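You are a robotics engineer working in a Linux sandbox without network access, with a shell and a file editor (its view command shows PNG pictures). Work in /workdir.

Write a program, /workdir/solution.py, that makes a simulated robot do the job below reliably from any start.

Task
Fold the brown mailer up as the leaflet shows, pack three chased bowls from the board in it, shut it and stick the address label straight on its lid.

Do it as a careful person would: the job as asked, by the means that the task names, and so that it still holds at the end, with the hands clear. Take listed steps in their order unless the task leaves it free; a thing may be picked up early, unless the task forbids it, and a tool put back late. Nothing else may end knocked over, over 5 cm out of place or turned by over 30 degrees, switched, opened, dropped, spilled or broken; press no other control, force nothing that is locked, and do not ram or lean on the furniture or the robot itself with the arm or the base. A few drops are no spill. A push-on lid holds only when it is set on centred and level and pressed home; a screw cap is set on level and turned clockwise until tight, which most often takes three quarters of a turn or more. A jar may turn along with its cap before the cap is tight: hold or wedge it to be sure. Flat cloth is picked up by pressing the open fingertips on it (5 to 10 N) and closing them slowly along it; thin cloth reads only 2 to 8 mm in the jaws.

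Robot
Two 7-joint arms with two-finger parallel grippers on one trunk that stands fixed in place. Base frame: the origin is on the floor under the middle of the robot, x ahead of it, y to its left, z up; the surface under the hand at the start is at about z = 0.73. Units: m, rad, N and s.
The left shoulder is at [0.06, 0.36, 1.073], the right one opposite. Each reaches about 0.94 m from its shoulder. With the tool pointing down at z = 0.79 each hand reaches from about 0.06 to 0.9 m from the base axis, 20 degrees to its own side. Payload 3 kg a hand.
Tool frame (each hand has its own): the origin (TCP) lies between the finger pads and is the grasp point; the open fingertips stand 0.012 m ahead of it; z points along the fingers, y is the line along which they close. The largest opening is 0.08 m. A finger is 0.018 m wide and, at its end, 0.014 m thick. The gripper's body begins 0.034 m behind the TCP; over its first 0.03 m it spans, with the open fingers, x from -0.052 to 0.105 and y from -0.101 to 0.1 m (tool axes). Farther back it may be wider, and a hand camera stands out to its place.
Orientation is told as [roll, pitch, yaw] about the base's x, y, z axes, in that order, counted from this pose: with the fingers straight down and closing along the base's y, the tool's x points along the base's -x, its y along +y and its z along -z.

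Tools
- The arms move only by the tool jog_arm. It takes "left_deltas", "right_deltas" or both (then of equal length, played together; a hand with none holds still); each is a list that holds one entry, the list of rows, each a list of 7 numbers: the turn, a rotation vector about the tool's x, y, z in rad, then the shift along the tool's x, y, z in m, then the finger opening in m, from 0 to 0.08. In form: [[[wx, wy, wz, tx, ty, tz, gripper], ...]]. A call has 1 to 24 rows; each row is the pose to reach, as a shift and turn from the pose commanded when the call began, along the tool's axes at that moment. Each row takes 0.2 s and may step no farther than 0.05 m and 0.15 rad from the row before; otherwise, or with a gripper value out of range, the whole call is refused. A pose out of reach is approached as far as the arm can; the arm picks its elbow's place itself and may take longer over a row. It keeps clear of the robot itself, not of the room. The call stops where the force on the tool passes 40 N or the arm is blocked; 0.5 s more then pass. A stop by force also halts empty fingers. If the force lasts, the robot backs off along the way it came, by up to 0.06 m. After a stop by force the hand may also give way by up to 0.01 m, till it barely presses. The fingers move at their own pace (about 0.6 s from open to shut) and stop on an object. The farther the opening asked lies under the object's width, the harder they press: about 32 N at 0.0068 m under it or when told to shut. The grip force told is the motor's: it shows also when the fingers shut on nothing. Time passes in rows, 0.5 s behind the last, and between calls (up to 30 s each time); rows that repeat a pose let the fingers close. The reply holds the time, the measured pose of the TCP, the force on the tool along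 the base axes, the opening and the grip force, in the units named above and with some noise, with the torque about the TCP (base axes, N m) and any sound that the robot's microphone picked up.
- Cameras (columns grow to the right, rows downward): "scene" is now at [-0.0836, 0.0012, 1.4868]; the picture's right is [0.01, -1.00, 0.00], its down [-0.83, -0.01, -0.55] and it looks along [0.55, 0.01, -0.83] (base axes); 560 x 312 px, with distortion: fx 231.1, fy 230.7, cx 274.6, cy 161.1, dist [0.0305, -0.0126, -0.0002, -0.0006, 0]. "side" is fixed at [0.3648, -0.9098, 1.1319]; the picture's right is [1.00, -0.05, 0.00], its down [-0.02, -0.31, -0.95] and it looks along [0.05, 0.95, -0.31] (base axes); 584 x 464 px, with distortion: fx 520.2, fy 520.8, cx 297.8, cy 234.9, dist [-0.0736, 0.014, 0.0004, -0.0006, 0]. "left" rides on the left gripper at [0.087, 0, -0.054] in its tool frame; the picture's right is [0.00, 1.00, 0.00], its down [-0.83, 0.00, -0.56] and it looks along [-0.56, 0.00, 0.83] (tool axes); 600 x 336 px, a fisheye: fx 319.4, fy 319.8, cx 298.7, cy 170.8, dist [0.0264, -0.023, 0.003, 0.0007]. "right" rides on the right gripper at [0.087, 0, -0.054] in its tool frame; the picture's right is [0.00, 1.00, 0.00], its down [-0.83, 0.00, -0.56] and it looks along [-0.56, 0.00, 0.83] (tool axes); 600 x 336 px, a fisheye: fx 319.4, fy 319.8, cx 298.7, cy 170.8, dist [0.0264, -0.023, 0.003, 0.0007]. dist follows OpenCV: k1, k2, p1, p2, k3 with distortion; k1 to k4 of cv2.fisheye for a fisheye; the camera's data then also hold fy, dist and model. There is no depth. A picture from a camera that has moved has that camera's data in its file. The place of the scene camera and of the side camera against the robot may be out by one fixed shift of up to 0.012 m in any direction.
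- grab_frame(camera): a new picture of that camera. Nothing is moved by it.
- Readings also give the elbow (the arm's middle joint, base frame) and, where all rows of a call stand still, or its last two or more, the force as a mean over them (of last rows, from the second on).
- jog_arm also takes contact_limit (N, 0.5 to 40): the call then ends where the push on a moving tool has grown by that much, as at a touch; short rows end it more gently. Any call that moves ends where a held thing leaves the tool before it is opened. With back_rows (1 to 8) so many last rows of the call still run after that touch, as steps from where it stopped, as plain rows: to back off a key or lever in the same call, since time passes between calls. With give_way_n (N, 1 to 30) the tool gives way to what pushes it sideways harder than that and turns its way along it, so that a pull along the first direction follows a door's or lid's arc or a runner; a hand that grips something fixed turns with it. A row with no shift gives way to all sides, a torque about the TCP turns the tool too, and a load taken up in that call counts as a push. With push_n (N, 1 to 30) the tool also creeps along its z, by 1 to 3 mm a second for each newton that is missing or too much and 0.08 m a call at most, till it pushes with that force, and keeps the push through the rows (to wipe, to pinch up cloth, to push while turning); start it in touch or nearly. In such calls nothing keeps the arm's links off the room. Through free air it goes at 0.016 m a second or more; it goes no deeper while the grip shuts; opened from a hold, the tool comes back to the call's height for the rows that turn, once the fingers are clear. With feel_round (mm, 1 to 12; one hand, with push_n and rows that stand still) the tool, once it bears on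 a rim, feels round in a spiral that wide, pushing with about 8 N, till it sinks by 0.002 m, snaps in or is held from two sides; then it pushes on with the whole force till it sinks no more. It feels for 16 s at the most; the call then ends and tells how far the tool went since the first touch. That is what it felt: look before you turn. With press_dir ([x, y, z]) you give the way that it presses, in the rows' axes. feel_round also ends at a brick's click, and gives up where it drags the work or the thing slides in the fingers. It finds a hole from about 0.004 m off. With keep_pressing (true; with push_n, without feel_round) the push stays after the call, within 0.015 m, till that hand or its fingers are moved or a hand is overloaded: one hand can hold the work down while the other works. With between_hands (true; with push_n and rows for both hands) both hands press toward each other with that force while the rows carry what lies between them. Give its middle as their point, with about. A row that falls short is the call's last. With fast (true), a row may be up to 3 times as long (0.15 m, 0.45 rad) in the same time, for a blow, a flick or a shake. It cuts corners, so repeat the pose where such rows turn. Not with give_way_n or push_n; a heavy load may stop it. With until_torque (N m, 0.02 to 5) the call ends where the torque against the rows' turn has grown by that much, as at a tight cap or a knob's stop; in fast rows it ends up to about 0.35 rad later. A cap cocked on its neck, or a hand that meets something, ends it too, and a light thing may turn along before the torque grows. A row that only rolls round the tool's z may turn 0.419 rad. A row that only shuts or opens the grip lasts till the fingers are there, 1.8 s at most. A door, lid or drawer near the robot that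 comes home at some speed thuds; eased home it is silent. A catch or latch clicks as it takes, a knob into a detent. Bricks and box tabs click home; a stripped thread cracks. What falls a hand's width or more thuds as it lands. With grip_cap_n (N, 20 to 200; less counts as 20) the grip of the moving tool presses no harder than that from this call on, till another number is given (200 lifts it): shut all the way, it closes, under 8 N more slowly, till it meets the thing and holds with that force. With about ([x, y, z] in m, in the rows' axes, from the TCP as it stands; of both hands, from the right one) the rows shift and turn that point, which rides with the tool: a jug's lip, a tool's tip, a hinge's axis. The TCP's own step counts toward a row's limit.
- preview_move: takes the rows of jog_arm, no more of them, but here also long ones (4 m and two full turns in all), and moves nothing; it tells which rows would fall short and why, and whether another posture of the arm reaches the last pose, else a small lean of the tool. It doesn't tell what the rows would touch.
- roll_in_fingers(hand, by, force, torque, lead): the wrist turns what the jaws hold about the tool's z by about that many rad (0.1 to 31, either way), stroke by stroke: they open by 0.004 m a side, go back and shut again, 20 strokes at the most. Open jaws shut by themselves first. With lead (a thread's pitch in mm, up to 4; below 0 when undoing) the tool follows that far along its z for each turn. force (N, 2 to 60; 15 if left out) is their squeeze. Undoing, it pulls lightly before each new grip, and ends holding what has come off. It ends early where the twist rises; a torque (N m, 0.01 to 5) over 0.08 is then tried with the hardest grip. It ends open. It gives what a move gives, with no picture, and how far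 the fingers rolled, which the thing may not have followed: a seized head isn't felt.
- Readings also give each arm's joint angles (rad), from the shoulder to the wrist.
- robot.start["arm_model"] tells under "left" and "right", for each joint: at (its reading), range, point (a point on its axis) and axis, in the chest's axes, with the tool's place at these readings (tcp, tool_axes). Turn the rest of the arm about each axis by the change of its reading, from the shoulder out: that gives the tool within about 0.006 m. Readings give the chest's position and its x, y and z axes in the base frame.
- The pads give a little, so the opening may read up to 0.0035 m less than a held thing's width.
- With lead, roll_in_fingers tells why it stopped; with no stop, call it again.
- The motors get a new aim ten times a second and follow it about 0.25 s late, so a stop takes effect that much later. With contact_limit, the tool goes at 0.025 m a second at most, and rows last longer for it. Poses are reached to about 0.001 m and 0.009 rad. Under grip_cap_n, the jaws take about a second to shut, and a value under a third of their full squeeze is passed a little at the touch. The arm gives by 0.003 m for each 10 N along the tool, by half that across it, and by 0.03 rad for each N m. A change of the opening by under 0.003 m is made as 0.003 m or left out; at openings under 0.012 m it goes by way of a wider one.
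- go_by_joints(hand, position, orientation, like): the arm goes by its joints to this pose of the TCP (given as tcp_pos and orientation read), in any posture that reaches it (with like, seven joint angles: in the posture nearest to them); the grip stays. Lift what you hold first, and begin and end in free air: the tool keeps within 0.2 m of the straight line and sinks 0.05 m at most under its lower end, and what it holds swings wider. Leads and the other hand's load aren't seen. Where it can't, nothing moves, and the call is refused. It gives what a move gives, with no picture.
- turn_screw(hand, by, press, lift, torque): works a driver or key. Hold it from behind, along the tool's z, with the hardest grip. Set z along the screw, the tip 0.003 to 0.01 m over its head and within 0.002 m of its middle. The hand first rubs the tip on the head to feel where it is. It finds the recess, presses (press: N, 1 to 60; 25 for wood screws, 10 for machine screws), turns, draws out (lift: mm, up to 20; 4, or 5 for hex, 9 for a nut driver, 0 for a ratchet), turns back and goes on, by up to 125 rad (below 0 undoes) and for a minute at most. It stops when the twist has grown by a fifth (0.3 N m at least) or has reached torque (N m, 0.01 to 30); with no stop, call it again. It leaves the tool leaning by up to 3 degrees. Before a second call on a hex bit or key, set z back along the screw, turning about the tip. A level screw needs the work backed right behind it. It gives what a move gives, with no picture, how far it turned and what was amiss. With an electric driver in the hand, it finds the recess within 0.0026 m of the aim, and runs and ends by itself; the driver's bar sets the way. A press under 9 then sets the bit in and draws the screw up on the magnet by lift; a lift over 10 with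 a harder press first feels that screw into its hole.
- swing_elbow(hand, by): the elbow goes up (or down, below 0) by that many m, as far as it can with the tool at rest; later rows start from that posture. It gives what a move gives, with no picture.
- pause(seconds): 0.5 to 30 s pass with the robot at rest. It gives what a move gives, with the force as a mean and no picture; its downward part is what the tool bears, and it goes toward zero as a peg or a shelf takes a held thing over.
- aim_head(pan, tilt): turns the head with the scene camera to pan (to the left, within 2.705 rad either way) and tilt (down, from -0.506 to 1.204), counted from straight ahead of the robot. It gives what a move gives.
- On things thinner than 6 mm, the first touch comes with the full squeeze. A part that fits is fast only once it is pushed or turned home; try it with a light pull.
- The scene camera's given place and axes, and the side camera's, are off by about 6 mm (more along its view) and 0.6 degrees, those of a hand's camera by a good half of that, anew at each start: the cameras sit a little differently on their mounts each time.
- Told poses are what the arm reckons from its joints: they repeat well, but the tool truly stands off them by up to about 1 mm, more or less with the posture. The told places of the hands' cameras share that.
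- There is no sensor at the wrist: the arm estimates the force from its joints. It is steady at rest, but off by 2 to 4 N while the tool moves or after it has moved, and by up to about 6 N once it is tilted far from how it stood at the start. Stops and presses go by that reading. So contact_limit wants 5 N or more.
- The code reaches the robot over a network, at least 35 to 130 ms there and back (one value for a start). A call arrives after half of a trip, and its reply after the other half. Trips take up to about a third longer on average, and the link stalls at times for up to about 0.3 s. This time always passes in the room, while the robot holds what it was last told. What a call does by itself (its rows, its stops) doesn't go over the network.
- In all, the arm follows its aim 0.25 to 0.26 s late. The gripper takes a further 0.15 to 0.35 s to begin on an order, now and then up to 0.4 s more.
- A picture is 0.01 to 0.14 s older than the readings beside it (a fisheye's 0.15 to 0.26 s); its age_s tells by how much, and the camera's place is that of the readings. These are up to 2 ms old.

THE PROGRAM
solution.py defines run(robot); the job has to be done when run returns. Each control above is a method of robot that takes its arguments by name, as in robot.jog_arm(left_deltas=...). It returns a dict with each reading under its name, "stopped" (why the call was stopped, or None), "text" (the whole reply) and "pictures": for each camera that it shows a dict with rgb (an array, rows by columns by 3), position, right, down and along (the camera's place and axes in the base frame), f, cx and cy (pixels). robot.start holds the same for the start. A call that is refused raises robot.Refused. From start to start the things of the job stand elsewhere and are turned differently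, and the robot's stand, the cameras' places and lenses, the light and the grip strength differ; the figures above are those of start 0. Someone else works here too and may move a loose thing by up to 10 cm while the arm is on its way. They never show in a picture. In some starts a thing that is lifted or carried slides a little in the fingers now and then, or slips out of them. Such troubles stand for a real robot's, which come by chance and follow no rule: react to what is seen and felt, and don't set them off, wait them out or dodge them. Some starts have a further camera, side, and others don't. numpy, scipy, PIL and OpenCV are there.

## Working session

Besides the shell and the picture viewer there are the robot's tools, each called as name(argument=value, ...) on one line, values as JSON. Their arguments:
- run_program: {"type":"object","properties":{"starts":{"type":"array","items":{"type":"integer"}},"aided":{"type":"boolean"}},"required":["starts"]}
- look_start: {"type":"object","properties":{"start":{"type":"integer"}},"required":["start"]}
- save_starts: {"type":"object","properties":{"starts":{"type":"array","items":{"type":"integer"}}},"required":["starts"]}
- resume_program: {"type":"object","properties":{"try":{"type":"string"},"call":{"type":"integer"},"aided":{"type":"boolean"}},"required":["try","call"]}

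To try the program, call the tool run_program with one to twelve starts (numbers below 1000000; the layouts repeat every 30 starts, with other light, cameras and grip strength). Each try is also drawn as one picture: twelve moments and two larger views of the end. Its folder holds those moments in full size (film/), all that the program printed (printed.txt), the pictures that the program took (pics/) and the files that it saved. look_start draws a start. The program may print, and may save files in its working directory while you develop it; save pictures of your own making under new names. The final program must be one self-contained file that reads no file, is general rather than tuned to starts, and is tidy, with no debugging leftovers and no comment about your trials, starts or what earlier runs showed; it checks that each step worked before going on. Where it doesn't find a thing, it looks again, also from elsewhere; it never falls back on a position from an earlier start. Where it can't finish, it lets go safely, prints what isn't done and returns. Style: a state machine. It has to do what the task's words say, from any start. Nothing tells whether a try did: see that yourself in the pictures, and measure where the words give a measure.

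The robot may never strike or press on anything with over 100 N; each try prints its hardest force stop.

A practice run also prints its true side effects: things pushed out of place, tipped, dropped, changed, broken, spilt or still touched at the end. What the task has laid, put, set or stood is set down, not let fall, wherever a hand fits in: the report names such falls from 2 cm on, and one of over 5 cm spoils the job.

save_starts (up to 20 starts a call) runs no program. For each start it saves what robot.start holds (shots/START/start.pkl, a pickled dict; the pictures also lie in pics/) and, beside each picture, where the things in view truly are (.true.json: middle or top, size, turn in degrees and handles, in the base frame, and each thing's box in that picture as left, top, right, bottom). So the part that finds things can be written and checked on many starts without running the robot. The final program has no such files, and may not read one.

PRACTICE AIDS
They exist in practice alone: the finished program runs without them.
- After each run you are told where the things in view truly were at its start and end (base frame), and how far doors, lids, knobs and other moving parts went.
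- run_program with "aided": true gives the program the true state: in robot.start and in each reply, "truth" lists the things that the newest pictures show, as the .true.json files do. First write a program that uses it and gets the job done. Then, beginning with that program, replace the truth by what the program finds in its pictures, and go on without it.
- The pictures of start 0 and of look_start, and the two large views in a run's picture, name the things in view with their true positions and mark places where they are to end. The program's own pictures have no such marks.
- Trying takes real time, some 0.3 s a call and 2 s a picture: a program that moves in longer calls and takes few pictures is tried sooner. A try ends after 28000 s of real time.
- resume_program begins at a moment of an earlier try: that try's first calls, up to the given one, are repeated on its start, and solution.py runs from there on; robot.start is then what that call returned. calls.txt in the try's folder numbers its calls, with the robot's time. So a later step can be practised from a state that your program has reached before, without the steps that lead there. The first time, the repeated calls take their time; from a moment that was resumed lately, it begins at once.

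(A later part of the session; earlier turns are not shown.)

```bash
cd /workdir; cat src/c_moves.py src/d_layout.py
```

```text
# ---------------------------------------------------------------- where a hand stands, in the mailer's frame

SIDE_CHAIN = ("outer", "top", "inner")
BOXED = {"front": 90, "back": 90,
         **{part(side, name): 90 for side in HAND for name in ("front ear", "back ear", *SIDE_CHAIN)}}
RIM = WALL_HEIGHT + CARD        # height of the finished walls and of the shut lid
FRONT_CORNER, BACK_CORNER = (-9, 0, TIP), (9, 0, TIP)   # edges of the shut fingertips

LABEL_PLACE = (24, 0)
LABEL_FREE = 70.0               # so much of the held label stands out of the fingers
LABEL_LEAN = 48.0               # the held label stands this far off upright
LABEL_TOUCH = LABEL_FREE * cos(LABEL_LEAN)

# Attitudes along a stroke: (crease angle, heading, lean, toward).
FRONT_STROKE = [(0, -90, 10, -90), (15, -90, 19, -90), (40, -90, 26, -80), (80, -90, 28, -62),
                (125, -90, 26, -58), (150, -90, 19, -85)]
BACK_EAR_STROKE = [(-24, 8, 18, -5), (0, 0, 18, 0), (15, -20, 18, -15), (30, -40, 18, -20), (45, -50, 18, -20),
                   (80, -60, 18, -20), (100, -80, 22, -30), (115, -90, 24, -40), (135, -90, 24, -50),
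                   (145, -90, 23, -65)]
FRONT_EAR_STROKE = [(-40, -150, 15, -90), (50, -150, 15, -90), (80, -135, 15, -90), (110, -120, 15, -90),
                    (130, -105, 12, -30), (150, -105, 15, 30)]


def springs_back_to(deepest):
    """The angle at which a crease comes to rest after it was folded to `deepest`."""
    return 0.616 * (deepest - 5)


def stroke_attitude(side, stroke, angle):
    at, heading, lean, toward = np.array(stroke, float).T
    heading, x, y = (np.interp(angle, at, values) for values in (heading, lean * cos(toward), lean * sin(toward)))
    return attitude(side, heading, np.hypot(x, y), np.degrees(np.arctan2(y, x)))


def against(point, normal, R):
    """The tool pose whose shut fingertips touch the plane through `point` from the side `normal`."""
    inward = R.T @ -normal
    reach = max((np.where(inward > 0, high, low) - (0, 0, TIP)) @ inward for low, high in hand_boxes(0)[:2])
    return place(point + normal * reach, R)


def wall_point(wall, x, height, angle, off=0.0):
    """A point `off` mm off the outer face of the front or back wall, `height` from its crease."""
    way = -1 if wall == "front" else 1
    return fold({wall: angle})[wall]((x, way * (HALF_DEPTH + height), -off))


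def front_lift(angle, gap=-4.0):
    """The left finger at the front wall: first its flank lifts the edge, then its tip pushes the face."""
    R = stroke_attitude(LEFT, FRONT_STROKE, angle)
    if angle < 62:
        height = FRONT_HEIGHT + gap * np.interp(angle, (35, 62), (1, 0.25))
        return place(wall_point("front", -28, height, angle), R, (-9, 0, TIP - np.interp(angle, (25, 62), (11, 6))))
    return place(wall_point("front", -28, np.interp(angle, (100, 160), (45.5, 37)), angle), R, FRONT_CORNER)


def front_press(angle):
    """The left fingertips flat on the free edge of the front wall."""
    edge = wall_point("front", -30, FRONT_HEIGHT, angle)
    return place(edge, attitude(LEFT, 0))


def front_pinch(side, x, angle, lean):
    upright = Pose((side * x, -HALF_DEPTH, MID + 41), attitude(side, 0, lean, 0))
    return hinge(vec(0, -HALF_DEPTH, MID), -EX, angle - 90) @ upright


def back_lift(angle):
    """The right finger reaching in from the side under the tuck flap, while back wall and lid lie low."""
    point = wall_point("back", 68, 186, angle, np.interp(angle, (20, 90), (36.5, 14.5)))
    return place(point, attitude(RIGHT, -195, 45, 0))


def back_push(angle, height=198):
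    R = attitude(RIGHT, -90, np.interp(angle, (90, 130, 150), (0, 25, 18)), 90)
    return place(wall_point("back", -10, height, angle), R, BACK_CORNER)


def back_ear_push(side, angles, angle):
    """Opening and pose of a hand that straddles the back ear and pushes it with one pad."""
    name = part(side, "back ear")
    ear, R = fold({**angles, name: angle})[name], stroke_attitude(side, BACK_EAR_STROKE, angle)
    opening, normal = np.interp(angle, (100, 136), (80, 52)), -ear.R[:, 2]
    inward = R.T @ -normal
    point = ear((side * np.interp(angle, (40, 136), (145, 150)), 81, 0))
    point = point + normal * (9 * abs(inward[0]) - 20 * min(inward[2], 0))
    return opening, place(point, R, (0, -np.sign(inward[1]) * opening / 2, TIP))


def front_ear_push(side, angles, angle):
    name = part(side, "front ear")
    ear = fold({**angles, name: angle})[name]
    return 0.0, against(ear((side * 143, -79, 0)), -ear.R[:, 2], stroke_attitude(side, FRONT_EAR_STROKE, angle))


def side_point(side, chain, distance):
    """A point on the outer face of the inner wall, `distance` from the base along the card, and its normal."""
    wall = fold({part(side, name): angle for name, angle in zip(SIDE_CHAIN, chain)})[part(side, "inner")]
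    return wall((side * (HALF_WIDTH + distance), -5, 0)), -wall.R[:, 2]


def side_lift(side, angle):
    """The finger under the unfolded side: first at its free edge, then on its face."""
    R = attitude(side, -180, np.interp(angle, (20, 40, 60), (22, 30, 36)), np.interp(angle, (30, 60), (0, -35)))
    y = np.interp(angle, (25, 55), (0, -15))
    if angle <= 50:
        return place(side_point(side, (angle, 0, 0), 111.3)[0] + (0, y, -20), R)
    point, normal = side_point(side, (angle, 0, 0), 96)
    return against(point + (0, y, 0), normal, R)


def straddle(side, x, z, opening):
    """A hand astride the side wall, with the pad of its inner finger `x` from the middle."""
    return place((side * (x + opening / 2), -5, z), attitude(side, -90))


def lid_pinch(side, angle):
    """A hand that holds the back wall and the unfolded lid by the far end of the tuck flap."""
    return hinge(vec(0, HALF_DEPTH, MID), EX, angle - 90) @ Pose((side * 35, HALF_DEPTH, MID + 203), attitude(side, 0, 15))


def tuck_pinch(angle):
    flat = hinge(vec(0, TUCK_Y, MID), -EX, 90) @ Pose((-40, TUCK_Y, MID + 30), attitude(LEFT, 0))
    return fold({**BOXED, "tuck": angle})["tuck"] @ flat


def tuck_push(angle, opening=30):
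    point = fold({**BOXED, "tuck": angle})["tuck"]((-40, TUCK_Y + np.interp(angle, (85, 95, 125), (40, 26, 33)), 0))
    return place(point + (0, np.interp(angle, (85, 95), (14, 0)) + opening / 2, 0), attitude(LEFT, 0))


def wing_push(side, angle):
    name = part(side, "wing")
    wing = fold({**BOXED, name: angle})[name]
    R = attitude(side, -180, 62, np.interp(angle, (0, 90, 150), (10, 0, -22)))
    return against(wing((side * (WING_X + 33), LID_Y + 42, 0)), -wing.R[:, 2], R)


def lid_draw(angle):
    """The right fingertips flat on the lid's front crease; they bear on it to draw it off upright."""
    crease = fold({**BOXED, "lid": angle})["lid"]((0, TUCK_Y, MID))
    return place(crease + (0, 6, MID + 0.5 - np.interp(angle, (15, 30), (3, 0))), attitude(RIGHT, 0))


def lid_straddle(lid, tuck, level=0.0):
    """Opening and pose of a hand with one fingertip on the lid and one on the tuck flap, which it
    bends to `tuck`. As `level` goes to 1 the hand rights itself about the fingertip on the lid."""
    panels = fold({**BOXED, "lid": lid, "tuck": tuck})
    on_lid = panels["lid"]((0, TUCK_Y - 35, 0))
    _, y, z = on_lid - panels["tuck"]((0, TUCK_Y + 30, 0))
    opening, lean = np.hypot(y, z) + 5 * level, np.degrees(np.arctan2(z, y)) * (1 - level)
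    return opening, place(on_lid + (4, 0, 0), attitude(RIGHT, 0, lean, -90) @ turn(EY, -14), (8, -opening / 2, TIP))


def backstop():
    """The open left hand behind the back wall, clear of a right hand that works on the lid."""
    return place((0, HALF_DEPTH - 1, 46), turn(EY, -12) @ attitude(LEFT, 90, 23, 90), (-9, 47, TIP))


def label_pinch(x, y, z):
    """The right hand coming from the left, with its pads in a plane that rises toward the robot
    and their leading corner at this point."""
    return place((x, y, z), attitude(RIGHT, 0, LABEL_LEAN, -90) @ turn(EY, 58), FRONT_CORNER)


HELD_LABEL = label_pinch(0, 0, 0).inverse() @ Pose(R=turn(EX, LABEL_LEAN - 93)) @ Pose((8, LABEL_FREE - 40, 0))


def label_lowered(height):
    """The pinch when the label's far edge lies in its place on the lid and the pads are `height` above it."""
    x, y = LABEL_PLACE
    return label_pinch(x - 8, y + 40 - np.sqrt(LABEL_FREE ** 2 - min(height, LABEL_TOUCH) ** 2) + 1.5 * (height < LABEL_TOUCH), RIM + height)


# ---------------------------------------------------------------- what stands where

BOARD, FEEDER = vec(70, 150), vec(60, 59)       # half sizes
LABEL, LABEL_HEIGHT = vec(30, 40), 75.0
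FEEDER_BEHIND_LABEL = 43.0
BOWL_RADIUS, BOWL_HEIGHT, BOARD_HEIGHT = 27.0, 22.0, 10.0
ROBOT_FRONT = 185.0             # the robot's platform ends short of this
TABLE_ROOM = 440.0              # the table is clear this far from its front edge


def flat(x, y, yaw=0.0, z=0.0):
    return Pose((x, y, z), turn(EZ, yaw))


def along(outline, spacing):
    """Points along a closed outline, with the direction of the outline at each."""
    points, directions = [], []
    for a, b in zip(outline, np.roll(outline, -1, 0)):
        length = np.linalg.norm(b - a)
        if length > 0.5:
            count = max(round(length / spacing), 1)
            points += [a + (b - a) * (n + 0.5) / count for n in range(count)]
            directions += [(b - a) / length] * count
    return np.array(points), np.array(directions)


def rectangle(half):
    return np.array([(x * half[0], y * half[1], 0) for x, y in ((-1, -1), (1, -1), (1, 1), (-1, 1))])


def distance_to(pose, half, points):
    """How far the points lie outside a rectangle, seen from above; below zero inside."""
    beyond = np.abs(pose.inverse()(points)[..., :2]) - half
    return np.linalg.norm(np.maximum(beyond, 0), axis=-1) + np.minimum(beyond.max(-1), 0)


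class Layout:
    """What is known of the mailer and of the things around it, in the working frame."""

    def __init__(self):
        self.box, self.angles = flat(0, 520), {name: 0.0 for name in PANELS}
        self.board = self.label = self.feeder = self.edge = None
        self.loose, self.packed = [], []    # the bowls' rims: outside the mailer, and inside it in its frame

    def is_inside(self, bowl):
        return distance_to(self.box, (HALF_WIDTH, HALF_DEPTH), bowl) < -10

    def obstacles(self):
        bowls = [(flat(*bowl[:2]), vec(BOWL_RADIUS, BOWL_RADIUS)) for bowl in self.loose]
        return [(self.board, BOARD), (self.feeder, FEEDER), (self.label, LABEL), *bowls]

    def free_span(self, near, far):
        """From where to where the table is clear, from left to right, between these depths."""
        points = np.vstack([pose(along(rectangle(half), 10)[0]) for pose, half in self.obstacles()])
        x = points[:, 0] + np.sign(points[:, 0]) * 0.8 * np.abs(points[:, 1] - np.clip(points[:, 1], near, far))
        return x[x < 0].max(), x[x > 0].min()

    def free_way(self, goal):
        """Places of the flat blank on its way to `goal` that keep it off the other things."""
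        rim = np.vstack([along(panel[3], 20)[0] for panel in PANELS.values()])
        pivot, first = vec(0, 40, 0), yaw_of(self.box)
        farthest = max(self.box(rim)[:, 1].max(), self.edge + TABLE_ROOM)

        def way(bulge):
            shares = np.linspace(0, 1, 13)[1:]
            return [Pose(self.box(pivot) + s * (goal(pivot) - self.box(pivot)) + 4 * s * (1 - s) * bulge,
                         turn(EZ, first + s * wrap(yaw_of(goal) - first))) @ Pose(-pivot) for s in shares]

        def cost(bulge):
            points = np.array([pose(rim) for pose in way(bulge)])
            gaps = [distance_to(pose, half, points).min(1) for pose, half in self.obstacles()]
            gaps += [points[..., 1].min(1) - max(ROBOT_FRONT, self.edge - 70), farthest - points[..., 1].max(1)]
            return np.sum(np.maximum(18 - np.array(gaps), 0) ** 2) + 0.1 * np.linalg.norm(bulge)

        return way(min((vec(x, y, 0) for x in range(-75, 76, 25) for y in range(-50, 76, 25)), key=cost))
```

```bash
cd /workdir; cat src/e_job.py
```

```text
# ---------------------------------------------------------------- the job

SAFE_HEIGHT = 235.0             # fingertips this high pass over the upright lid
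BOWL_PLACES = [((34, -2), (56, 26)), ((-34, -2), (-56, 26)), ((0, -11), None)]    # set down at, pushed on to
TRIES = 3

State = namedtuple("State", "name action creases is_done")


def ears(side):
    return [part(side, "back ear"), part(side, "front ear")]


class Job:
    def __init__(self, robot):
        self.arms = Arms(robot)
        self.scene = Scene(self.arms)
        self.angles = self.scene.angles
        self.go, self.travel = self.arms.go, self.arms.travel
        self.work, self.wait = self.arms.work, self.arms.wait
        self.troubles = (Failed, robot.Refused)
        self.holding, self.latched = set(), set()
        self.attempt, self.labelled = 0, False

    # ---- the state machine

    def states(self):
        """In the leaflet's order: what each state does, which creases it moves and how to tell that it worked."""
        def past(angle, *creases):
            return lambda: all(self.angles[name] > angle for name in creases)

        def side_states(side):
            outer, top, inner = (part(side, name) for name in SIDE_CHAIN)
            walls = ["front", "back"] * (side == LEFT)
            return [
                State(f"fold the {HAND[side]} ears in", lambda: self.fold_ears(side), walls + ears(side), past(55, *ears(side))),
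                State(f"raise the {HAND[side]} side", lambda: self.raise_side(side), walls + [outer], past(25, outer)),
                State(f"roll the {HAND[side]} side in", lambda: self.fold_side(side), walls + [outer, (top, inner)],
                      lambda: side in self.latched and past(78, outer, top)()),
            ]

        def wing_state(side):
            wing = part(side, "wing")
            return State(f"fold the {wing}", lambda: self.fold_wing(side), [wing], past(78, wing))

        front = ["front", part(LEFT, "front ear"), part(RIGHT, "front ear")]
        return [
            State("find the things", self.survey, [], lambda: self.scene.loose),
            State("lift the front wall", self.lift_front, front, past(70, "front")),
            State("crease the front wall", self.crease_front, front, past(88, "front")),
            State("start the back crease", self.crease_back, ["back", "front"], past(12, "back")),
            State("lift the back wall", self.lift_back, ["back"], past(40, "back")),
            State("crease the back wall", self.push_back_over, ["back", "front"], past(76, "back")),
            *side_states(LEFT),
            *side_states(RIGHT),
            State("pack the bowls", self.pack, [], lambda: len(self.scene.packed) >= 3),
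            State("fold the tuck flap", self.fold_tuck, ["tuck"], past(55, "tuck")),
            wing_state(LEFT),
            wing_state(RIGHT),
            State("bend the lid forward", self.bend_lid, ["lid"], past(30, "lid")),
            State("shut the lid", self.shut, ["lid"], past(85, "lid")),
            State("stick the label on", self.stick_label, ["lid"], lambda: self.labelled),
        ]

    def run(self):
        states = self.states()
        while states and self.attempt < TRIES:
            if self.carry_out(states[0]):
                states, self.attempt = states[1:], 0
            else:
                self.attempt += 1
        if states:
            print("Not done:", "; ".join(state.name for state in states))
        self.withdraw()

    def carry_out(self, state):
        """One attempt at a state, followed by a look at what came of it."""
        print(f"{state.name}, attempt {self.attempt + 1}")
        try:
            state.action()
        except self.troubles as trouble:
            print(f"Trouble: {trouble}")
            self.withdraw()
        try:
            if self.scene.loose or self.scene.packed:
                self.look(*state.creases)
        except self.troubles as trouble:
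            print(f"Trouble: {trouble}")
            self.withdraw()
            return False
        return state.is_done()

    def withdraw(self):
        """Lets go of whatever the hands hold or press, and takes them up out of the work."""
        self.holding.clear()
        for side, hand in self.arms.hands.items():
            try:
                if hand.opening < hand.width - 0.5:
                    self.work({side: [hand.pose, min(hand.width + 20, 80)]}, GENTLE)
                if hand.pose.p[2] < SAFE_HEIGHT - 20:
                    back = hand.pose @ Pose((0, 0, -50))
                    self.go({side: [back, back.shifted(0, 0, max(SAFE_HEIGHT - back.p[2], 0))]}, 15)
            except self.troubles as trouble:
                print(f"Trouble: {trouble}")

    # ---- getting about

    @property
    def box(self):
        return self.scene.box

    def at(self, point, R):
        return self.box @ place(point, R)

    def outward(self, pose, side, x, y, z):
        """The pose shifted along the mailer's axes, x toward this side."""
        return pose.shifted(*self.box.R @ (side * x, y, z))

    def perch(self, side):
        """Where a hand waits and looks at the mailer from."""
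        x, y, _ = clear_of_shoulder(side, self.box.p + (side * 160, -110, 0))
        return place((x, y, SAFE_HEIGHT), attitude(side, np.degrees(np.arctan2(y - self.box.p[1] - 40, 160))))

    def rest(self, *sides):
        for side in sides:
            self.travel(side, self.perch(side))

    def look(self, *creases):
        """Looks at the mailer with the hands that do not hold it."""
        sides = [side for side in (RIGHT, LEFT) if side not in self.holding]
        self.rest(*sides)
        self.scene.follow(self.scene.views(*sides), creases)

    def survey(self):
        self.go({side: [80, place((side * (330 + 30 * self.attempt), 400, 300), attitude(side, -90))] for side in HAND})
        overview, views = self.scene.find_blank(0.9 - 0.1 * self.attempt), []
        x, y, _ = self.box((0, 40, 0))
        for heading, dx, dy, z in ((-90, 210 + 40 * self.attempt, -150, 270), (0, 150, -60, 200)):
            self.go({side: [place(clear_of_shoulder(side, (x + side * dx, y + dy, z)), attitude(side, heading))]
                     for side in HAND})
            views += self.scene.views(LEFT, RIGHT)
        self.rest(LEFT, RIGHT)
        self.scene.take_stock(overview, views + self.scene.views(LEFT, RIGHT))

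    def station(self, y, left_room, right_room, behind=80):
        """A square place for the mailer at depth y, near the middle, with this room to either side."""
        low, high = self.scene.free_span(y - 80, y + behind)
        low, high = low + left_room, high - right_room
        return Pose((np.clip(0, low, high) if low < high else (low + high) / 2, y, 0))

    def depth(self, nearest, farthest):
        """The handiest depth for the mailer within these distances from the table's edge."""
        return np.clip(500, self.scene.edge + nearest, self.scene.edge + farthest)

    # ---- moving and holding the mailer

    def slide(self, goal):
        """Slides the flat blank over the table under two fingertips."""
        way = self.scene.free_way(goal)
        grip = Pose((0, 20, 0), turn(EZ, -yaw_of(self.box) / 2))

        def hands(boxes, *heights):
            return {side: [0] + [box @ grip @ place((side * 90, 0, z), attitude(side, 0))
                                 for box in boxes for z in heights] for side in HAND}

        self.go(hands([self.box], 110, 14))
        self.work(hands([self.box], -1), GENTLE)
        self.work(hands(way, -1), 10)
        self.arms.ease(LEFT, RIGHT)
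        self.scene.box = goal
        self.go(hands([goal], 60))
        self.look()

    def pinch_front(self, side, x, lean, elbow=0):
        pose = self.box @ front_pinch(side, x, self.angles["front"], lean)
        self.travel(side, pose @ Pose((0, 0, -75)), elbow)
        self.go({side: [30, pose]}, 15)
        self.arms.grip(side, 0)
        if not 1 < self.arms[side].width < 6:
            raise Failed("the front wall is not in the fingers")
        self.holding.add(side)

    def carry(self, side, goal):
        """Draws the mailer to `goal` with the hand that holds it."""
        now = self.arms[side].aim
        then = goal @ self.box.inverse() @ now
        self.work({side: [now.shifted(0, 0, 2), then.shifted(0, 0, 2), then]}, 15)
        self.scene.box = goal

    def bear_down(self, side, by):
        self.work({side: [self.arms[side].aim.shifted(0, 0, -by)]}, 2)

    def let_go(self, side, opening=30):
        self.work({side: [self.arms[side].pose]}, 2)
        self.arms.grip(side, opening)
        self.holding.discard(side)
        self.go({side: [self.arms[side].aim @ Pose((0, 0, -65))]}, 30)

    def pin(self, side, pose, opening, elbow=0):
        """Presses the card on the table with the fingertips at `pose`."""
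        self.travel(side, pose.shifted(0, 0, 80), elbow)
        self.go({side: [opening, pose.shifted(0, 0, 16)]}, 20)
        self.work({side: [pose]}, GENTLE)

    def hold_wall(self, side):
        pose = self.at((side * 99.8, -42, 32), attitude(side, -90))
        self.travel(side, pose.shifted(0, 0, 80))
        self.go({side: [40, pose]}, 16)
        self.arms.grip(side, 0)
        if not 6 < self.arms[side].width < 14:
            raise Failed("the side wall is not in the fingers")
        self.bear_down(side, 4)

    # ---- front and back wall

    def bring_to_edge(self):
        """Squares the blank with its front wall over the table's edge, where a finger gets under it."""
        goal = self.station(self.scene.edge + 86, 232, 232)
        for _ in range(2 * TRIES):
            off = goal.inverse() @ self.box
            if abs(off.p[0]) < 12 and abs(off.p[1]) + abs(yaw_of(off)) < 9 and abs(yaw_of(off)) < 4:
                return
            self.slide(goal.shifted(0, -np.clip(off.p[1] / 2, -5, 5), 0))
        raise Failed("the blank does not slide into place")

    def lift_front(self):
        def lifter(first, last):
            return [self.box @ front_lift(angle) for angle in steps(first, last, 5)]

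        self.bring_to_edge()
        holder, start = self.at((40, 4, -2), attitude(RIGHT, 90, 17, 90)), self.box @ front_lift(0, 8)
        self.pin(RIGHT, holder, 50, 25)
        self.travel(LEFT, start.shifted(0, 0, 70))
        self.go({LEFT: [0, start]}, 12)
        self.work({LEFT: [self.box @ front_lift(0)]}, 2)
        self.work({LEFT: lifter(0, 132)}, 6)
        self.arms.ease(RIGHT)
        self.go({RIGHT: [holder.shifted(0, 0, 14), holder.shifted(20, 25, 32), holder.shifted(70, 50, 92)]}, 20)
        self.work({LEFT: lifter(132, 165)}, 4)
        self.wait(3)
        end = self.box @ front_lift(145)
        self.go({LEFT: [end, end.shifted(0, -5, 20), end.shifted(0, -15, 50), end.shifted(0, -15, 110)]}, 12)
        self.angles["front"] = springs_back_to(148)

    def crease_front(self):
        """Presses the upright front wall over by its edge, so that it springs back to square."""
        def presser(angle, bearing=3.0):
            return (self.box @ front_press(angle)).shifted(0, 0, -bearing)

        first, deepest, hand = self.angles["front"], 156 + 5 * self.attempt, self.arms[LEFT]
        self.travel(LEFT, presser(first, -50))
        self.go({LEFT: [0, presser(first, -8)]}, 10)
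        self.work({LEFT: [presser(first)]}, 2)
        self.work({LEFT: [presser(angle) for angle in steps(first, deepest, 5)]}, 5)
        for _ in range(3):
            self.wait(1)
            self.bear_down(LEFT, np.clip(hand.pose.p[2] - presser(deepest, 0).p[2], -3, 6))
        self.wait(3)
        self.work({LEFT: [presser(angle, 1) for angle in steps(deepest, 110, 6)]}, 6)
        self.go({LEFT: [presser(98, -10), presser(95, -50)]}, 12)
        self.angles["front"] = springs_back_to(deepest)

    def crease_back(self):
        """Tips the base up about the pinned back wall; let down again, it lifts the lid off the table."""
        front, holder = self.angles["front"], self.at((70, 100, -2), attitude(RIGHT, 90, 15, 45))

        def tipped(first, last):
            return [self.box @ hinge(vec(0, HALF_DEPTH, MID), -EX, angle) @ front_pinch(LEFT, 70, front - min(angle, 10), 15)
                    for angle in steps(first, last, 4)]

        self.pinch_front(LEFT, 70, 15)
        self.pin(RIGHT, holder, 0, 20)
        self.work({LEFT: tipped(0, 60)})
        self.wait(3)
        self.work({LEFT: tipped(60, 30)})
        self.arms.ease(RIGHT)
        self.go({RIGHT: [holder.shifted(10, 10, 42), holder.shifted(90, 10, 110)]}, 25)
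        self.travel(RIGHT, self.at((270, 60, 200), attitude(RIGHT, 0)))
        self.work({LEFT: tipped(30, 0)})
        self.angles["back"] = 22
        self.carry(LEFT, self.station(self.depth(45, 165), 232, 232, 220))
        self.let_go(LEFT)

    def lift_back(self):
        def lifter(first, last):
            return [self.box @ back_lift(angle) for angle in steps(first, last, 6)]

        first, holder = self.angles["back"], self.at((-30, -22, -3), attitude(LEFT, -90, 8, -90))
        start = self.box @ back_lift(first - 3)
        self.travel(RIGHT, start.shifted(130, -20, 110))
        self.pin(LEFT, holder, 70)
        self.go({RIGHT: [0, start.shifted(50, 0, 50), start]}, 25)
        self.work({RIGHT: lifter(first, 100)}, 20)
        self.wait(3)
        self.work({RIGHT: lifter(100, 40)}, 25)
        self.angles["back"] = 54
        self.arms.ease(LEFT)
        self.go({LEFT: [holder.shifted(0, 0, 80)], RIGHT: [self.arms[RIGHT].aim.shifted(150, -20, 60)]}, 25)

    def push_back_over(self):
        def pusher(first, last, *height):
            return [self.box @ back_push(angle, *height) for angle in steps(first, last, 5)]

        first, holder = self.angles["back"], self.at((-198, 0, -4), attitude(LEFT, 0))
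        start = (self.box @ back_push(first, 215)).shifted(0, 10, -22)
        self.pin(LEFT, holder, 50)
        self.travel(RIGHT, self.outward(start, RIGHT, 170, -30, 50))
        self.go({RIGHT: [0, self.outward(start, RIGHT, 120, 0, 0), start]})
        self.work({RIGHT: pusher(first, 132)}, 20)
        self.work({RIGHT: [self.box @ back_push(132, 60), self.box @ back_push(134, 46)]}, 12)
        self.work({RIGHT: pusher(134, 158, 46)}, 4)
        self.wait(6)
        self.work({RIGHT: [self.box @ back_push(132, 46), self.box @ back_push(130)] + pusher(130, 78)}, 20)
        self.angles["back"] = 86
        self.arms.ease(LEFT)
        self.go({RIGHT: [self.arms[RIGHT].aim.shifted(0, 10, 60)], LEFT: [holder.shifted(0, 0, 110)]})
        self.go({RIGHT: [self.at((200, 30, 260), attitude(RIGHT, -90))]})

    # ---- ears and side walls

    def hold_front(self, side):
        """Takes the mailer by its front wall to where there is room to work on its other side, and holds it there."""
        if side in self.holding:
            return
        self.pinch_front(side, *((82, 22, 21) if side == RIGHT else (72, 28, 0)))
        self.carry(side, self.station(self.depth(65, 260), *((240, 232) if side == RIGHT else (125, 315))))
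< truncated lines 329-356 >
...e)
        self.go({-side: [self.outward(self.arms[-side].aim, -side, 0, -50, 0)]})
        self.angles["back"] = self.angles["front"] = 90

    def fold_ear(self, side, name, push, stroke, way_in, way_out):
        def pusher(first, last, size):
            poses = [push(side, self.angles, angle) for angle in steps(first, last, size)]
            return [item for opening, pose in poses for item in (opening, self.box @ pose)]

        first, deepest, last = stroke
        opening, start = push(side, self.angles, first)
        start = self.box @ start
        way_in = [self.outward(start, side, *shift) for shift in way_in]
        self.travel(side, way_in[0], 22 if (side, name) == (RIGHT, "back ear") else 0)
        self.go({side: [opening, *way_in, start]}, 20)
        self.work({side: pusher(first, deepest, 10)}, 10)
        self.wait(3)
        self.work({side: pusher(deepest, last, 12)}, 14)
        self.angles[part(side, name)] = springs_back_to(deepest - 8)
        self.go({side: [self.outward(self.arms[side].aim, side, *way_out)]}, 30)

    def raise_side(self, side):
        """The holding hand lifts the mailer, so that a finger gets under the side and raises it."""
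        def lifter(first, last, size):
            return [self.box @ side_lift(side, angle) for angle in steps(first, last, size)]

        self.hold_front(-side)
        holder, start = self.arms[-side].aim, self.at((side * 218, -3, 15), attitude(side, -180, 20))
        self.travel(side, self.outward(start, side, 35, -20, 90))
        self.go({side: [0, self.outward(start, side, 12, 0, 40)]})
        self.work({-side: [holder.shifted(0, 0, 48 if side == LEFT else 36)]}, 6)
        self.go({side: [self.outward(start, side, 12, 0, 0), start]}, 15)
        self.work({-side: [holder], side: [self.box @ side_lift(side, 20)]}, 4)
        self.work({side: lifter(20, 50, 6) + lifter(50, 92, 6)}, 10)
        self.wait(2)
        self.work({side: lifter(92, 52, 10) + lifter(52, 38, 14)}, 20)
        self.angles[part(side, "outer")] = 40
        self.go({side: [self.outward(self.arms[side].aim, side, 22, 0, 50)]}, 20)

    def hold_lid(self, side):
        """Holds the back wall square, and the mailer down, by the end of the tuck flap."""
        first, now = self.angles["back"], self.arms[side].aim
        pose = self.box @ lid_pinch(side, first)
        above = pose @ Pose((0, 0, -45))
        self.go({side: [70, now.shifted(0, 0, above.p[2] - now.p[2]), above, pose]}, 30)
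        self.arms.grip(side, 0)
        if not 1 < self.arms[side].width < 6:
            raise Failed("the tuck flap is not in the fingers")
        self.holding.add(side)
        self.work({side: [(self.box @ lid_pinch(side, angle)).shifted(0, 0, -4)
                          for angle in (first, *steps(first, 93, 3))]}, 4)
        self.angles["back"] = 92

    def roll_side(self, side):
        """Rolls the inner wall over the ears, squeezes it against the outer one and presses its tabs home."""
        def astride(x, z, opening=56):
            return self.box @ straddle(side, x, z, opening)

        def raised(angle):
            x, _, z = side_point(side, (angle, 0, 0), 111.3)[0]
            return astride(side * x + 14, z - 17)

        def bent(angle):
            x, _, z = side_point(side, (90, angle, 0), WALL_HEIGHT + np.interp(angle, (0, 90), (40, 46)))[0]
            return astride(side * x + 14, z)

        def on_top(z):
            return self.at((side * 99.5, -5, z), attitude(side, -90))

        if self.angles[part(side, "top")] < 25:
            stroke = [raised(38), *map(raised, steps(38, 90, 6)), *map(bent, steps(0, 92, 8))]
        else:
            stroke = [astride(95, 85), astride(95, 62), bent(92)]
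        self.travel(side, stroke[0].shifted(0, 0, 70))
        self.go({side: [56, stroke[0]]}, 16)
        self.work({side: stroke[1:]}, 8)
        self.wait(2)
        self.work({side: [astride(64, 42), 42, astride(63, 40, 42), astride(63, 13, 42)]}, 4)
        for opening in (30, 20, 12):
            self.work({side: [opening, astride(105 - opening, 13, opening)]}, GENTLE)
            self.wait(0.5)
        self.work({side: [astride(94, 2, 12)]}, GENTLE)
        self.arms.grip(side, 0)
        self.wait(1)
        self.work({side: [astride(94, 13, 12)]}, GENTLE)
        self.arms.grip(side, 26)
        self.angles.update({part(side, name): 90 for name in ("front ear", "back ear", *SIDE_CHAIN)})
        self.go({side: [astride(94, 72, 12)]}, 20)
        self.go({side: [0, on_top(68)]})
        self.wait(0.5)
        self.work({side: [on_top(56)]}, 4)
        self.work({side: [on_top(44)]}, 2)
        self.wait(1)
        self.work({side: [on_top(56)]}, GENTLE)
        self.go({side: [on_top(100)]}, 20)

    # ---- the bowls

    def pack(self):
        self.travel(RIGHT, place((320, self.box.p[1], SAFE_HEIGHT), attitude(RIGHT, -45)))
        if self.attempt:
            self.look_into_box()
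        for _ in range(3 - len(self.scene.packed)):
            count = len(self.scene.packed)
            self.pack_bowl(*BOWL_PLACES[count])
            self.look_into_box()
            if len(self.scene.packed) <= count:
                raise Failed("the bowl is not in the mailer")

    def look_into_box(self):
        self.travel(LEFT, self.at((0, -30, 120), attitude(LEFT, -90)))
        views = self.scene.views(LEFT, RIGHT)
        self.scene.follow(views, [])
        self.scene.find_packed_bowls(views[0])
        self.go({LEFT: [self.at((-260, -40, 150), attitude(LEFT, -90))]})

    def find_bowl(self):
        """Brings the open left hand over the nearest loose bowl, and returns the middle of its rim."""
        R = attitude(LEFT, -90)
        lookouts = [self.scene.board((0, y, 220)) for y in (-60, 90)] + [self.box((-200, -40, 220))]
        bowl = None
        for _ in range(8):
            if not self.scene.loose and not lookouts:
                break
            if bowl is not None and not is_apart(bowl, self.scene.loose):
                target = min(self.scene.loose, key=lambda other: np.linalg.norm(other - bowl))
                if height < 100:
                    return target
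                bowl, height = target, 75
                self.go({LEFT: [place((*bowl[:2], height), R)]})
            else:
                bowl, height = min(self.scene.loose, key=lambda p: p[1], default=None), 150
                point = lookouts.pop(0) if bowl is None else (bowl[0], bowl[1] - 20, height)
                self.travel(LEFT, place(clear_of_shoulder(LEFT, point), R))
                self.arms.grip(LEFT, 80)
            self.scene.find_loose_bowls(*self.scene.views(LEFT))
        raise Failed("no loose bowl is to be seen")

    def pack_bowl(self, spot, corner):
        R = attitude(LEFT, -90)

        def inside(x, y, z):
            return self.at((x, y, z), R)

        def above(z):
            return place((*bowl[:2], z), R)

        bowl = self.find_bowl()
        self.go({LEFT: [above(55), above(bowl[2] - 11)]}, 15)
        self.arms.grip(LEFT, 0)
        if not 46 < self.arms[LEFT].width < 58:
            raise Failed("no bowl is in the fingers")
        self.scene.loose = [other for other in self.scene.loose if other is not bowl]
        x, y = spot
        abreast = place((min(bowl[0], self.box.p[0] - 240), self.box((0, y, 0))[1], 54), R)
        self.work({LEFT: [above(54), abreast, inside(-160, y, 54), inside(-150, y, 80), inside(x, y, 80),
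                          inside(x, y, 22)]}, 35, bears=())
        self.work({LEFT: [inside(x, y, 13)]}, GENTLE)
        self.arms.grip(LEFT, 62)
        self.go({LEFT: [inside(x, y, 45)]}, 20)
        if corner:
            self.go({LEFT: [24, inside(x, y, 46), inside(x, y - 40, 45), inside(x, y - 40, 14)]}, 15)
            self.work({LEFT: [inside(x, y - 30, 14), inside(corner[0], corner[1] - 33, 14)]}, 6)
            self.go({LEFT: [inside(corner[0], corner[1] - 40, 14)]}, 6)
        self.go({LEFT: [inside(x, -30, 100), 80, inside(0, -30, 120)]})

    # ---- tuck flap, wings and lid

    def fold_tuck(self):
        def pinched(first, last, size):
            return [self.box @ tuck_pinch(angle) for angle in steps(first, last, size)]

        self.hold_wall(RIGHT)
        pose = self.box @ tuck_pinch(0)
        self.travel(LEFT, pose.shifted(0, 0, 60))
        self.go({LEFT: [40, pose]}, 15)
        self.arms.grip(LEFT, 0)
        self.work({LEFT: pinched(0, 62, 4)})
        self.wait(3)
        self.work({LEFT: pinched(62, 31, 6)})
        self.angles["tuck"] = 33
        self.arms.grip(LEFT, 30)
        self.go({LEFT: [self.arms[LEFT].aim @ Pose((0, 0, -45))]})
        start, end = self.box @ tuck_push(18), self.box @ tuck_push(125)
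        self.go({LEFT: [start.shifted(0, 0, 35), start]})
        self.work({LEFT: [self.box @ tuck_push(angle) for angle in steps(18, 125, 6)]}, 6)
        self.wait(5)
        self.work({LEFT: [80, end.shifted(0, -16, 0)]}, GENTLE)
        self.angles["tuck"] = springs_back_to(125)
        self.go({LEFT: [end.shifted(0, -18, 80)]}, 20)
        self.rest(LEFT)
        self.let_go(RIGHT, 40)

    def fold_wing(self, side):
        def pusher(first, last, size):
            return [self.box @ wing_push(side, angle) for angle in steps(first, last, size)]

        start = self.box @ wing_push(side, -12)
        self.travel(side, self.outward(start, side, 80, -20, 90))
        self.hold_wall(-side)
        self.go({side: [0, self.outward(start, side, 40, 0, 20), start]}, 25)
        self.work({side: pusher(-12, 164, 8)}, 8)
        self.wait(6)
        self.work({side: pusher(164, 80, 12)}, 12)
        self.angles[part(side, "wing")] = 88
        self.go({side: [self.outward(self.arms[side].aim, side, 90, -30, 50)]})
        self.let_go(-side, 40)

    def bend_lid(self):
        def drawn(first, last):
            return [self.box @ lid_draw(angle) for angle in steps(first, last, 3)]

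        first = self.angles["lid"]
        start = self.box @ lid_draw(first)
        self.travel(RIGHT, start.shifted(0, 0, 70))
        self.go({RIGHT: [0, start.shifted(0, 0, 18)]}, 10)
        self.work({RIGHT: [start]}, GENTLE)
        self.work({RIGHT: drawn(first, 78)}, 6)
        self.wait(3)
        self.work({RIGHT: drawn(78, 45)}, 8)
        self.angles["lid"] = springs_back_to(78)
        self.go({RIGHT: [self.arms[RIGHT].aim.shifted(0, 0, 60)]}, 12)

    def shut(self):
        def astride(states):
            poses = [lid_straddle(*state) for state in states]
            return [item for opening, pose in poses for item in (opening, self.box @ pose)]

        tuck = self.angles["tuck"]
        opening, start = astride([(60, tuck)])
        home = astride([(90, 114, 1)])[1]
        stop = self.box @ backstop()
        behind = self.outward(stop, LEFT, 0, 22, 0)
        self.travel(LEFT, self.outward(behind, LEFT, 130, 0, 130), 25)
        self.go({LEFT: [80, self.outward(behind, LEFT, 20, 10, 70), behind]}, 25)
        self.work({LEFT: [stop]}, GENTLE)
        self.travel(RIGHT, self.outward(start, RIGHT, 20, -15, 90))
        self.go({RIGHT: [opening, start.shifted(0, 0, 50)]}, 15)
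        self.work({RIGHT: [start]}, 4)
        self.work({RIGHT: astride((60, angle) for angle in steps(tuck, 118, 4))}, GENTLE)
        self.wait(0.5)
        self.work({RIGHT: astride((angle, 179 - angle) for angle in steps(60, 70, 2))}, GENTLE)
        self.work({RIGHT: astride([(72, 114, 0.25), (74, 114, 0.45)])}, GENTLE)
        self.go({LEFT: [behind, self.outward(behind, LEFT, 30, 25, 30), self.outward(behind, LEFT, 170, 10, 60)]}, 25)
        self.work({RIGHT: astride((angle, 114, min((angle - 70) / 8, 1)) for angle in steps(74, 90, 2))}, GENTLE)
        self.bear_down(RIGHT, 7)
        self.wait(3)
        self.work({RIGHT: [home]}, GENTLE)
        self.angles["lid"] = 90
        self.go({RIGHT: [home.shifted(0, 0, 70)]}, 12)

    # ---- the label

    def stick_label(self):
        label = self.label_on_lid() if self.attempt else None
        if not label:
            self.take_label()
            self.lay_label()
            self.look("lid")
            label = self.label_on_lid()
        if not label:
            raise Failed("the label is not on the lid")
        self.press_label(label)
        self.labelled = True

    def take_label(self):
        self.travel(RIGHT, place(clear_of_shoulder(RIGHT, self.scene.label((-40, -20, 130))), attitude(RIGHT, -60)))
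        label = self.scene.find_label(self.scene.views(RIGHT), self.scene.label, 120)
        if not label:
            raise Failed("the label is not on its feeder")
        self.scene.set_label(label)
        pinch = label @ label_pinch(-8, -25, 4)
        before = pinch.shifted(*label.R @ (0, -30, 30))
        self.travel(RIGHT, before.shifted(0, 0, 70), 20)
        self.go({RIGHT: [44, before]}, 15)
        self.go({RIGHT: [pinch]}, 8)
        self.arms.grip(RIGHT, 0)
        self.work({RIGHT: [pinch.shifted(*label.R @ (0, -14, 70))]}, 5)

    def lay_label(self):
        """Sets the label's far edge on the lid and rolls it down from there, allowing for how it sits in the fingers."""
        self.travel(LEFT, self.at((-50, 150, 225), attitude(LEFT, 60)))
        self.travel(RIGHT, self.box @ label_lowered(LABEL_TOUCH + 40))
        self.go({RIGHT: [self.box @ label_lowered(LABEL_TOUCH + 15)]}, 10)
        views = self.scene.views(LEFT)
        self.scene.follow(views, [])
        held = self.scene.find_label(views, self.arms[RIGHT].pose @ HELD_LABEL, 18)
        if not held:
            raise Failed("the label is not in the fingers")
        slip = (self.arms[RIGHT].pose @ HELD_LABEL).inverse() @ held
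        regrip = HELD_LABEL @ flat(slip.p[0], 0, yaw_of(slip)).inverse() @ HELD_LABEL.inverse()
        heights = steps(LABEL_TOUCH + 15, 16, 3)
        self.work({RIGHT: [self.box @ label_lowered(height) @ regrip for height in heights]}, GENTLE)
        self.wait(1)
        self.work({RIGHT: [8, self.arms[RIGHT].aim @ Pose((0, -4, 0))]}, GENTLE)
        self.wait(1)
        self.go({RIGHT: [self.outward(self.arms[RIGHT].aim, RIGHT, 0, -30, 0)]}, GENTLE)
        self.go({RIGHT: [self.outward(self.arms[RIGHT].aim, RIGHT, 0, -20, 70)]}, 15)
        self.travel(LEFT, self.at((-200, 100, SAFE_HEIGHT), attitude(LEFT, 20)))

    def label_on_lid(self):
        return self.scene.find_label(self.scene.views(LEFT, RIGHT), self.box @ Pose((0, 0, RIM + 1)), 72)

    def press_label(self, label):
        """Dabs the label down all over, from its stuck end on."""
        def tip(x, y, z):
            return label @ place((x, y, z), attitude(RIGHT, -90))

        spots = [(x, y) for y in (30, 10, -10, -30) for x in (-15, 15)]
        self.travel(RIGHT, tip(*spots[0], 60))
        self.go({RIGHT: [0, tip(*spots[0], 12)]}, 15)
        self.work({RIGHT: [tip(*spot, z) for spot in spots for z in (8, -5, -5, -5, 8)]}, 5)
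        self.go({RIGHT: [tip(*spots[-1], 60)]}, 20)


def run(robot):
    Job(robot).run()
```

```bash
cd /workdir; sed -n 322,362p src/e_job.py; cat src/d_view.py
```

```text
    def hold_front(self, side):
        """Takes the mailer by its front wall to where there is room to work on its other side, and holds it there."""
        if side in self.holding:
            return
        self.pinch_front(side, *((82, 22, 21) if side == RIGHT else (72, 28, 0)))
        self.carry(side, self.station(self.depth(65, 260), *((240, 232) if side == RIGHT else (125, 315))))
        self.bear_down(side, 6)
        self.look()

    def fold_ears(self, side):
        self.hold_front(-side)
        if self.angles[part(side, "back ear")] <= 55:
            self.fold_ear(side, "back ear", back_ear_push, (-23, 136, 66), [(50, -5, 120), (18, 0, 50)], (20, -10, 70))
        if self.angles[part(side, "front ear")] <= 55:
            self.fold_ear(side, "front ear", front_ear_push, (-45, 145, 72), [(0, 0, 70)], (25, -10, 70))

    def fold_side(self, side):
        if side == RIGHT:
            self.hold_front(LEFT)
        else:
            if self.holding:
                self.let_go(RIGHT)
                self.scene.follow(self.scene.views(LEFT), ["back"])
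            self.hold_lid(RIGHT)
            self.look()
        clicks = self.arms.clicks
        self.roll_side(side)
        if self.arms.clicks > clicks:
            self.latched.add(side)
        if side == RIGHT:
            self.bear_down(LEFT, -6)
            self.rest(RIGHT)
            self.carry(LEFT, self.station(self.depth(65, 260), 220, 240))
        self.let_go(-side)
        self.go({-side: [self.outward(self.arms[-side].aim, -side, 0, -50, 0)]})
        self.angles["back"] = self.angles["front"] = 90

    def fold_ear(self, side, name, push, stroke, way_in, way_out):
        def pusher(first, last, size):
            poses = [push(side, self.angles, angle) for angle in steps(first, last, size)]


# ---------------------------------------------------------------- pictures

COARSE, MEDIUM, FINE = 3.5, 1.5, 0.5    # blurs of the edge map, in pixels
FAINT_EDGE = 0.025                      # change of log brightness per pixel
MISSING_EDGE = 0.3                      # what a pixel of outline costs where the picture shows no edge


class View:
    """One picture with the place of its camera, and a map of the edges that it shows."""

    def __init__(self, camera, picture, mount, hands):
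        self.camera, self.picture = camera, picture
        axes = np.column_stack([picture[axis] for axis in ("right", "down", "along")])
        self.told = TO_TABLE @ Pose(1000 * np.array(picture["position"]), axes)
        self.pose = self.told @ mount
        self.colours = cv2.GaussianBlur(np.log(np.float32(picture["rgb"]) + 12), (0, 0), 0.7)
        self.open = self.unblocked(hands)
        self.edges = self.edge_maps(self.colours)

    def edge_maps(self, image):
        dx, dy = (cv2.Sobel(image, -1, *order, scale=1 / 8) for order in ((1, 0), (0, 1)))
        xx, xy, yy = (dx * dx).sum(2), (dx * dy).sum(2), (dy * dy).sum(2)
        energy = cv2.GaussianBlur(xx + yy, (0, 0), 2) + FAINT_EDGE ** 2
        edges = np.dstack([(yy - xx) / energy, -2 * xy / energy, np.ones_like(xx)]) * self.open[..., None]
        return {blur: cv2.GaussianBlur(edges, (0, 0), blur) for blur in (COARSE, MEDIUM, FINE)}

    def of_white(self):
        """The same view with nothing but the edges of white paper, whose print is wiped out."""
        blue = cv2.morphologyEx(self.colours[..., 2], cv2.MORPH_CLOSE, np.ones((5, 5)))
        paper = np.clip(blue - np.median(self.colours[..., 2][self.open > 0]), 0.5, 1.0)
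        view = copy.copy(self)
        view.edges = self.edge_maps(np.dstack([paper] * 3))
        return view

    def about(self, frame):
        """The same view, for things that are placed in this frame."""
        view = copy.copy(self)
        view.pose = frame.inverse() @ self.pose
        return view

    def unblocked(self, hands):
        """The part of the picture that the grippers leave open."""
        mask = np.ones(self.colours.shape[:2], np.uint8)
        corners = np.array(list(np.ndindex(3, 3, 3))) / 2
        for hand in hands:
            for low, high in hand_boxes(hand.width)[:6 if hand.name == self.camera else None]:
                points = hand.pose(low - 2 + corners * (high - low + 4))
                points = points[self.pose.inverse()(points)[:, 2] > 5]
                if len(points):
                    cv2.fillConvexPoly(mask, cv2.convexHull(np.int32(self.project(points))), 0)
        return np.float32(cv2.erode(mask, np.ones((7, 7))))

    def project(self, points):
        local, lens = self.pose.inverse()(points), self.picture["dist"]
        x, y, z = local[..., 0], local[..., 1], local[..., 2]
        if self.picture["model"] == "fisheye":
            radius = np.hypot(x, y) + 1e-9
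            angle = np.minimum(np.arctan2(radius, z), 1.4)
            scale = angle * np.polyval([*lens[::-1], 1], angle ** 2) / radius
            x, y = x * scale, y * scale
        else:
            x, y = (np.clip(value / np.maximum(z, 1), -2, 2) for value in (x, y))
            r2 = np.minimum(x * x + y * y, 3)
            scale = np.polyval([lens[4], lens[1], lens[0], 1], r2)
            x, y = (x * scale + 2 * lens[2] * x * y + lens[3] * (r2 + 2 * x * x),
                    y * scale + 2 * lens[3] * x * y + lens[2] * (r2 + 2 * y * y))
        return np.stack([self.picture["f"] * x + self.picture["cx"], self.picture["fy"] * y + self.picture["cy"]], -1)

    def sample(self, image, pixels):
        rows = np.float32(pixels).reshape(-1, pixels.shape[-2], 2)
        values = [cv2.remap(image, rows[n:n + 30000], None, cv2.INTER_LINEAR) for n in range(0, len(rows), 30000)]
        return np.concatenate(values).reshape(*pixels.shape[:-1], -1)

    def shows(self, points):
        return self.sample(self.open, self.project(points))[..., 0]

    def redness(self, points):
        return self.sample(self.colours, self.project(points)) @ (1, 0, -1)

    def trace(self, strokes, blur):
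        """For short strokes (pairs of points): how strongly an edge runs along each, and how much of it is in view."""
        first, last = self.project(strokes[..., 0, :]), self.project(strokes[..., 1, :])
        x, y = np.moveaxis(last - first, -1, 0)
        length = np.hypot(x, y) + 1e-9
        straight, diagonal, shown = np.moveaxis(self.sample(self.edges[blur], (first + last) / 2), -1, 0)
        return (straight * (x * x - y * y) + diagonal * 2 * x * y) / length, shown * length

    def support(self, strokes, blur):
        """How well the picture bears an outline out, in pixels of edge."""
        if not strokes.size:
            return np.zeros(strokes.shape[:-3])
        edge, length = self.trace(strokes, blur)
        return (edge - MISSING_EDGE * length).sum(-1)


def strokes_of(outline, spacing):
    points, directions = along(outline, spacing)
    return points[:, None] + directions[:, None] * [[-spacing / 2], [spacing / 2]]


def circle(radius):
    return np.array([(radius * cos(angle), radius * sin(angle), 0) for angle in range(0, 360, 10)])


def climb(score, count):
    """The nearest peak of a smooth function of `count` values, starting from zero."""
    def descent(values):
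        slope = [(score(values - step) - score(values + step)) / 0.5 for step in 0.25 * np.eye(count)]
        return -score(values), np.array(slope)

    return optimize.minimize(descent, np.zeros(count), jac=True, method="L-BFGS-B",
                             options={"maxiter": 10 + 2 * count, "maxls": 6, "ftol": 1e-5}).x


def nudged(pose, x, y, yaw):
    return flat(pose.p[0] + x, pose.p[1] + y, yaw_of(pose) + yaw, pose.p[2])


def support(sights, pose, blur):
    """Sums up how well outlines, each paired with a view, fit at this pose."""
    return sum(view.support(pose(strokes), blur) for view, strokes in sights)


def settle(sights, pose):
    """The pose near the given one at which the outlines fit best."""
    for blur in (COARSE, MEDIUM, FINE):
        pose = nudged(pose, *climb(lambda values: support(sights, nudged(pose, *values), blur), 3))
    return pose


def search(sights, pose, reach, turns, spacing, count=4, blur=COARSE):
    """The `count` best poses, far enough apart, within `reach` (x, y) of the given one and turned by one of `turns`."""
    axes = [np.arange(-size, size + 1, spacing) for size in reach]
    shifts = np.stack(np.meshgrid(*axes, 0, indexing="ij"), -1).reshape(-1, 3)
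    sparse = [(view, strokes[::len(strokes) // 100 + 1]) for view, strokes in sights]
    scores = np.array([sum(view.support(nudged(pose, 0, 0, yaw)(strokes) + shifts[:, None, None], blur)
                           for view, strokes in sparse) for yaw in turns])
    found = []
    for _ in range(count):
        row, column = np.unravel_index(scores.argmax(), scores.shape)
        found.append(nudged(pose, *shifts[column, :2], turns[row]))
        scores[:, np.linalg.norm(shifts - shifts[column], axis=1) < 2.5 * spacing] = -np.inf
    return found


class Outline:
    """The edges and creases of the mailer, cut into short strokes."""

    SPACING, CORNER = 6.0, vec(-230, -130)

    def __init__(self):
        self.chart = np.full((430, 460), -1, np.int32)
        for number, panel in enumerate(PANELS.values()):
            cv2.fillPoly(self.chart, [np.int32(16 * (panel[3][:, :2] - self.CORNER))], number, shift=4)
        pieces = []
        for number, (_, crease, axis, outline) in enumerate(PANELS.values()):
            for point, direction in zip(*along(outline, self.SPACING)):
                outward = np.cross(direction, EZ)
                outward *= 1 if self.panel_at(point - 3 * outward) == number else -1
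                beyond = self.panel_at(point + 2 * outward)
                child = beyond if beyond >= 0 and list(PANELS.values())[beyond][0] == list(PANELS)[number] else -1
                if not number or np.linalg.norm(np.cross(point - crease, axis)) > 0.1:
                    pieces.append((number, child, point, direction, outward))
        self.panel, self.child, self.points, self.directions, self.outward = map(np.array, zip(*pieces))

    def panel_at(self, points):
        column, row = np.moveaxis(np.int32(np.clip(points[..., :2] - self.CORNER + 0.5, 0, (459, 429))), -1, 0)
        return self.chart[row, column]

    def seen_from(self, eye, angles):
        """The strokes that show from `eye`, all in the mailer's frame."""
        poses = fold(angles).values()
        turns, shifts = np.array([pose.R for pose in poses]), np.array([pose.p for pose in poses])
        points, directions, outward = (np.einsum("nij,nj->ni", turns[self.panel], values)
                                       for values in (self.points, self.directions, self.outward))
        points += shifts[self.panel]
        normal, next_normal = turns[self.panel, :, 2], turns[self.child, :, 2]
        facing, next_facing, edge_on = (((eye - points) * way).sum(1)[:, None] > 0 for way in (normal, next_normal, outward))
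        bend = (normal * next_normal).sum(1)
        corner = (normal + next_normal) / np.maximum(1 + bend, 0.8)[:, None] * np.where(facing & next_facing, 1, -0.6)
        points += MID * np.where(self.child[:, None] < 0, normal * np.where(facing, 1, -1) * ~edge_on, corner)
        local, eyes = (points - shifts[:, None]) @ turns, (eye - shifts[:, None]) @ turns
        share = (local[..., 2] - MID) / (local[..., 2] - eyes[..., 2] + 1e-9)
        crossed = self.panel_at(local + share[..., None] * (eyes - local)) == np.arange(len(turns))[:, None]
        hidden = (crossed & (share * np.linalg.norm(eye - points, axis=1) > 2.5) & (share < 1)).any(0)
        shown = ~hidden & ((self.child < 0) | (bend < 0.9))
        return self.apart(eye, points[shown], directions[shown])

    def apart(self, eye, points, directions):
        """Strokes through the points, shortened where they overlap as seen from `eye`, so that no edge counts twice."""
        distance = np.linalg.norm(points - eye, axis=1, keepdims=True)
        rays = (points - eye) / distance
        sideways = np.cross(rays, directions) + 1e-9
        size = np.linalg.norm(sideways, axis=1, keepdims=True)
        across, ahead = sideways / size @ rays.T, np.cross(sideways / size, rays) @ rays.T
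        overlap = np.maximum(1 - np.abs(ahead) / (self.SPACING * size / distance).T, 0) * np.exp(-(across / 0.007) ** 2)
        half = directions * self.SPACING / 2 / np.maximum(overlap.sum(1, keepdims=True), 1)
        return np.stack([points - half, points + half], 1)
```

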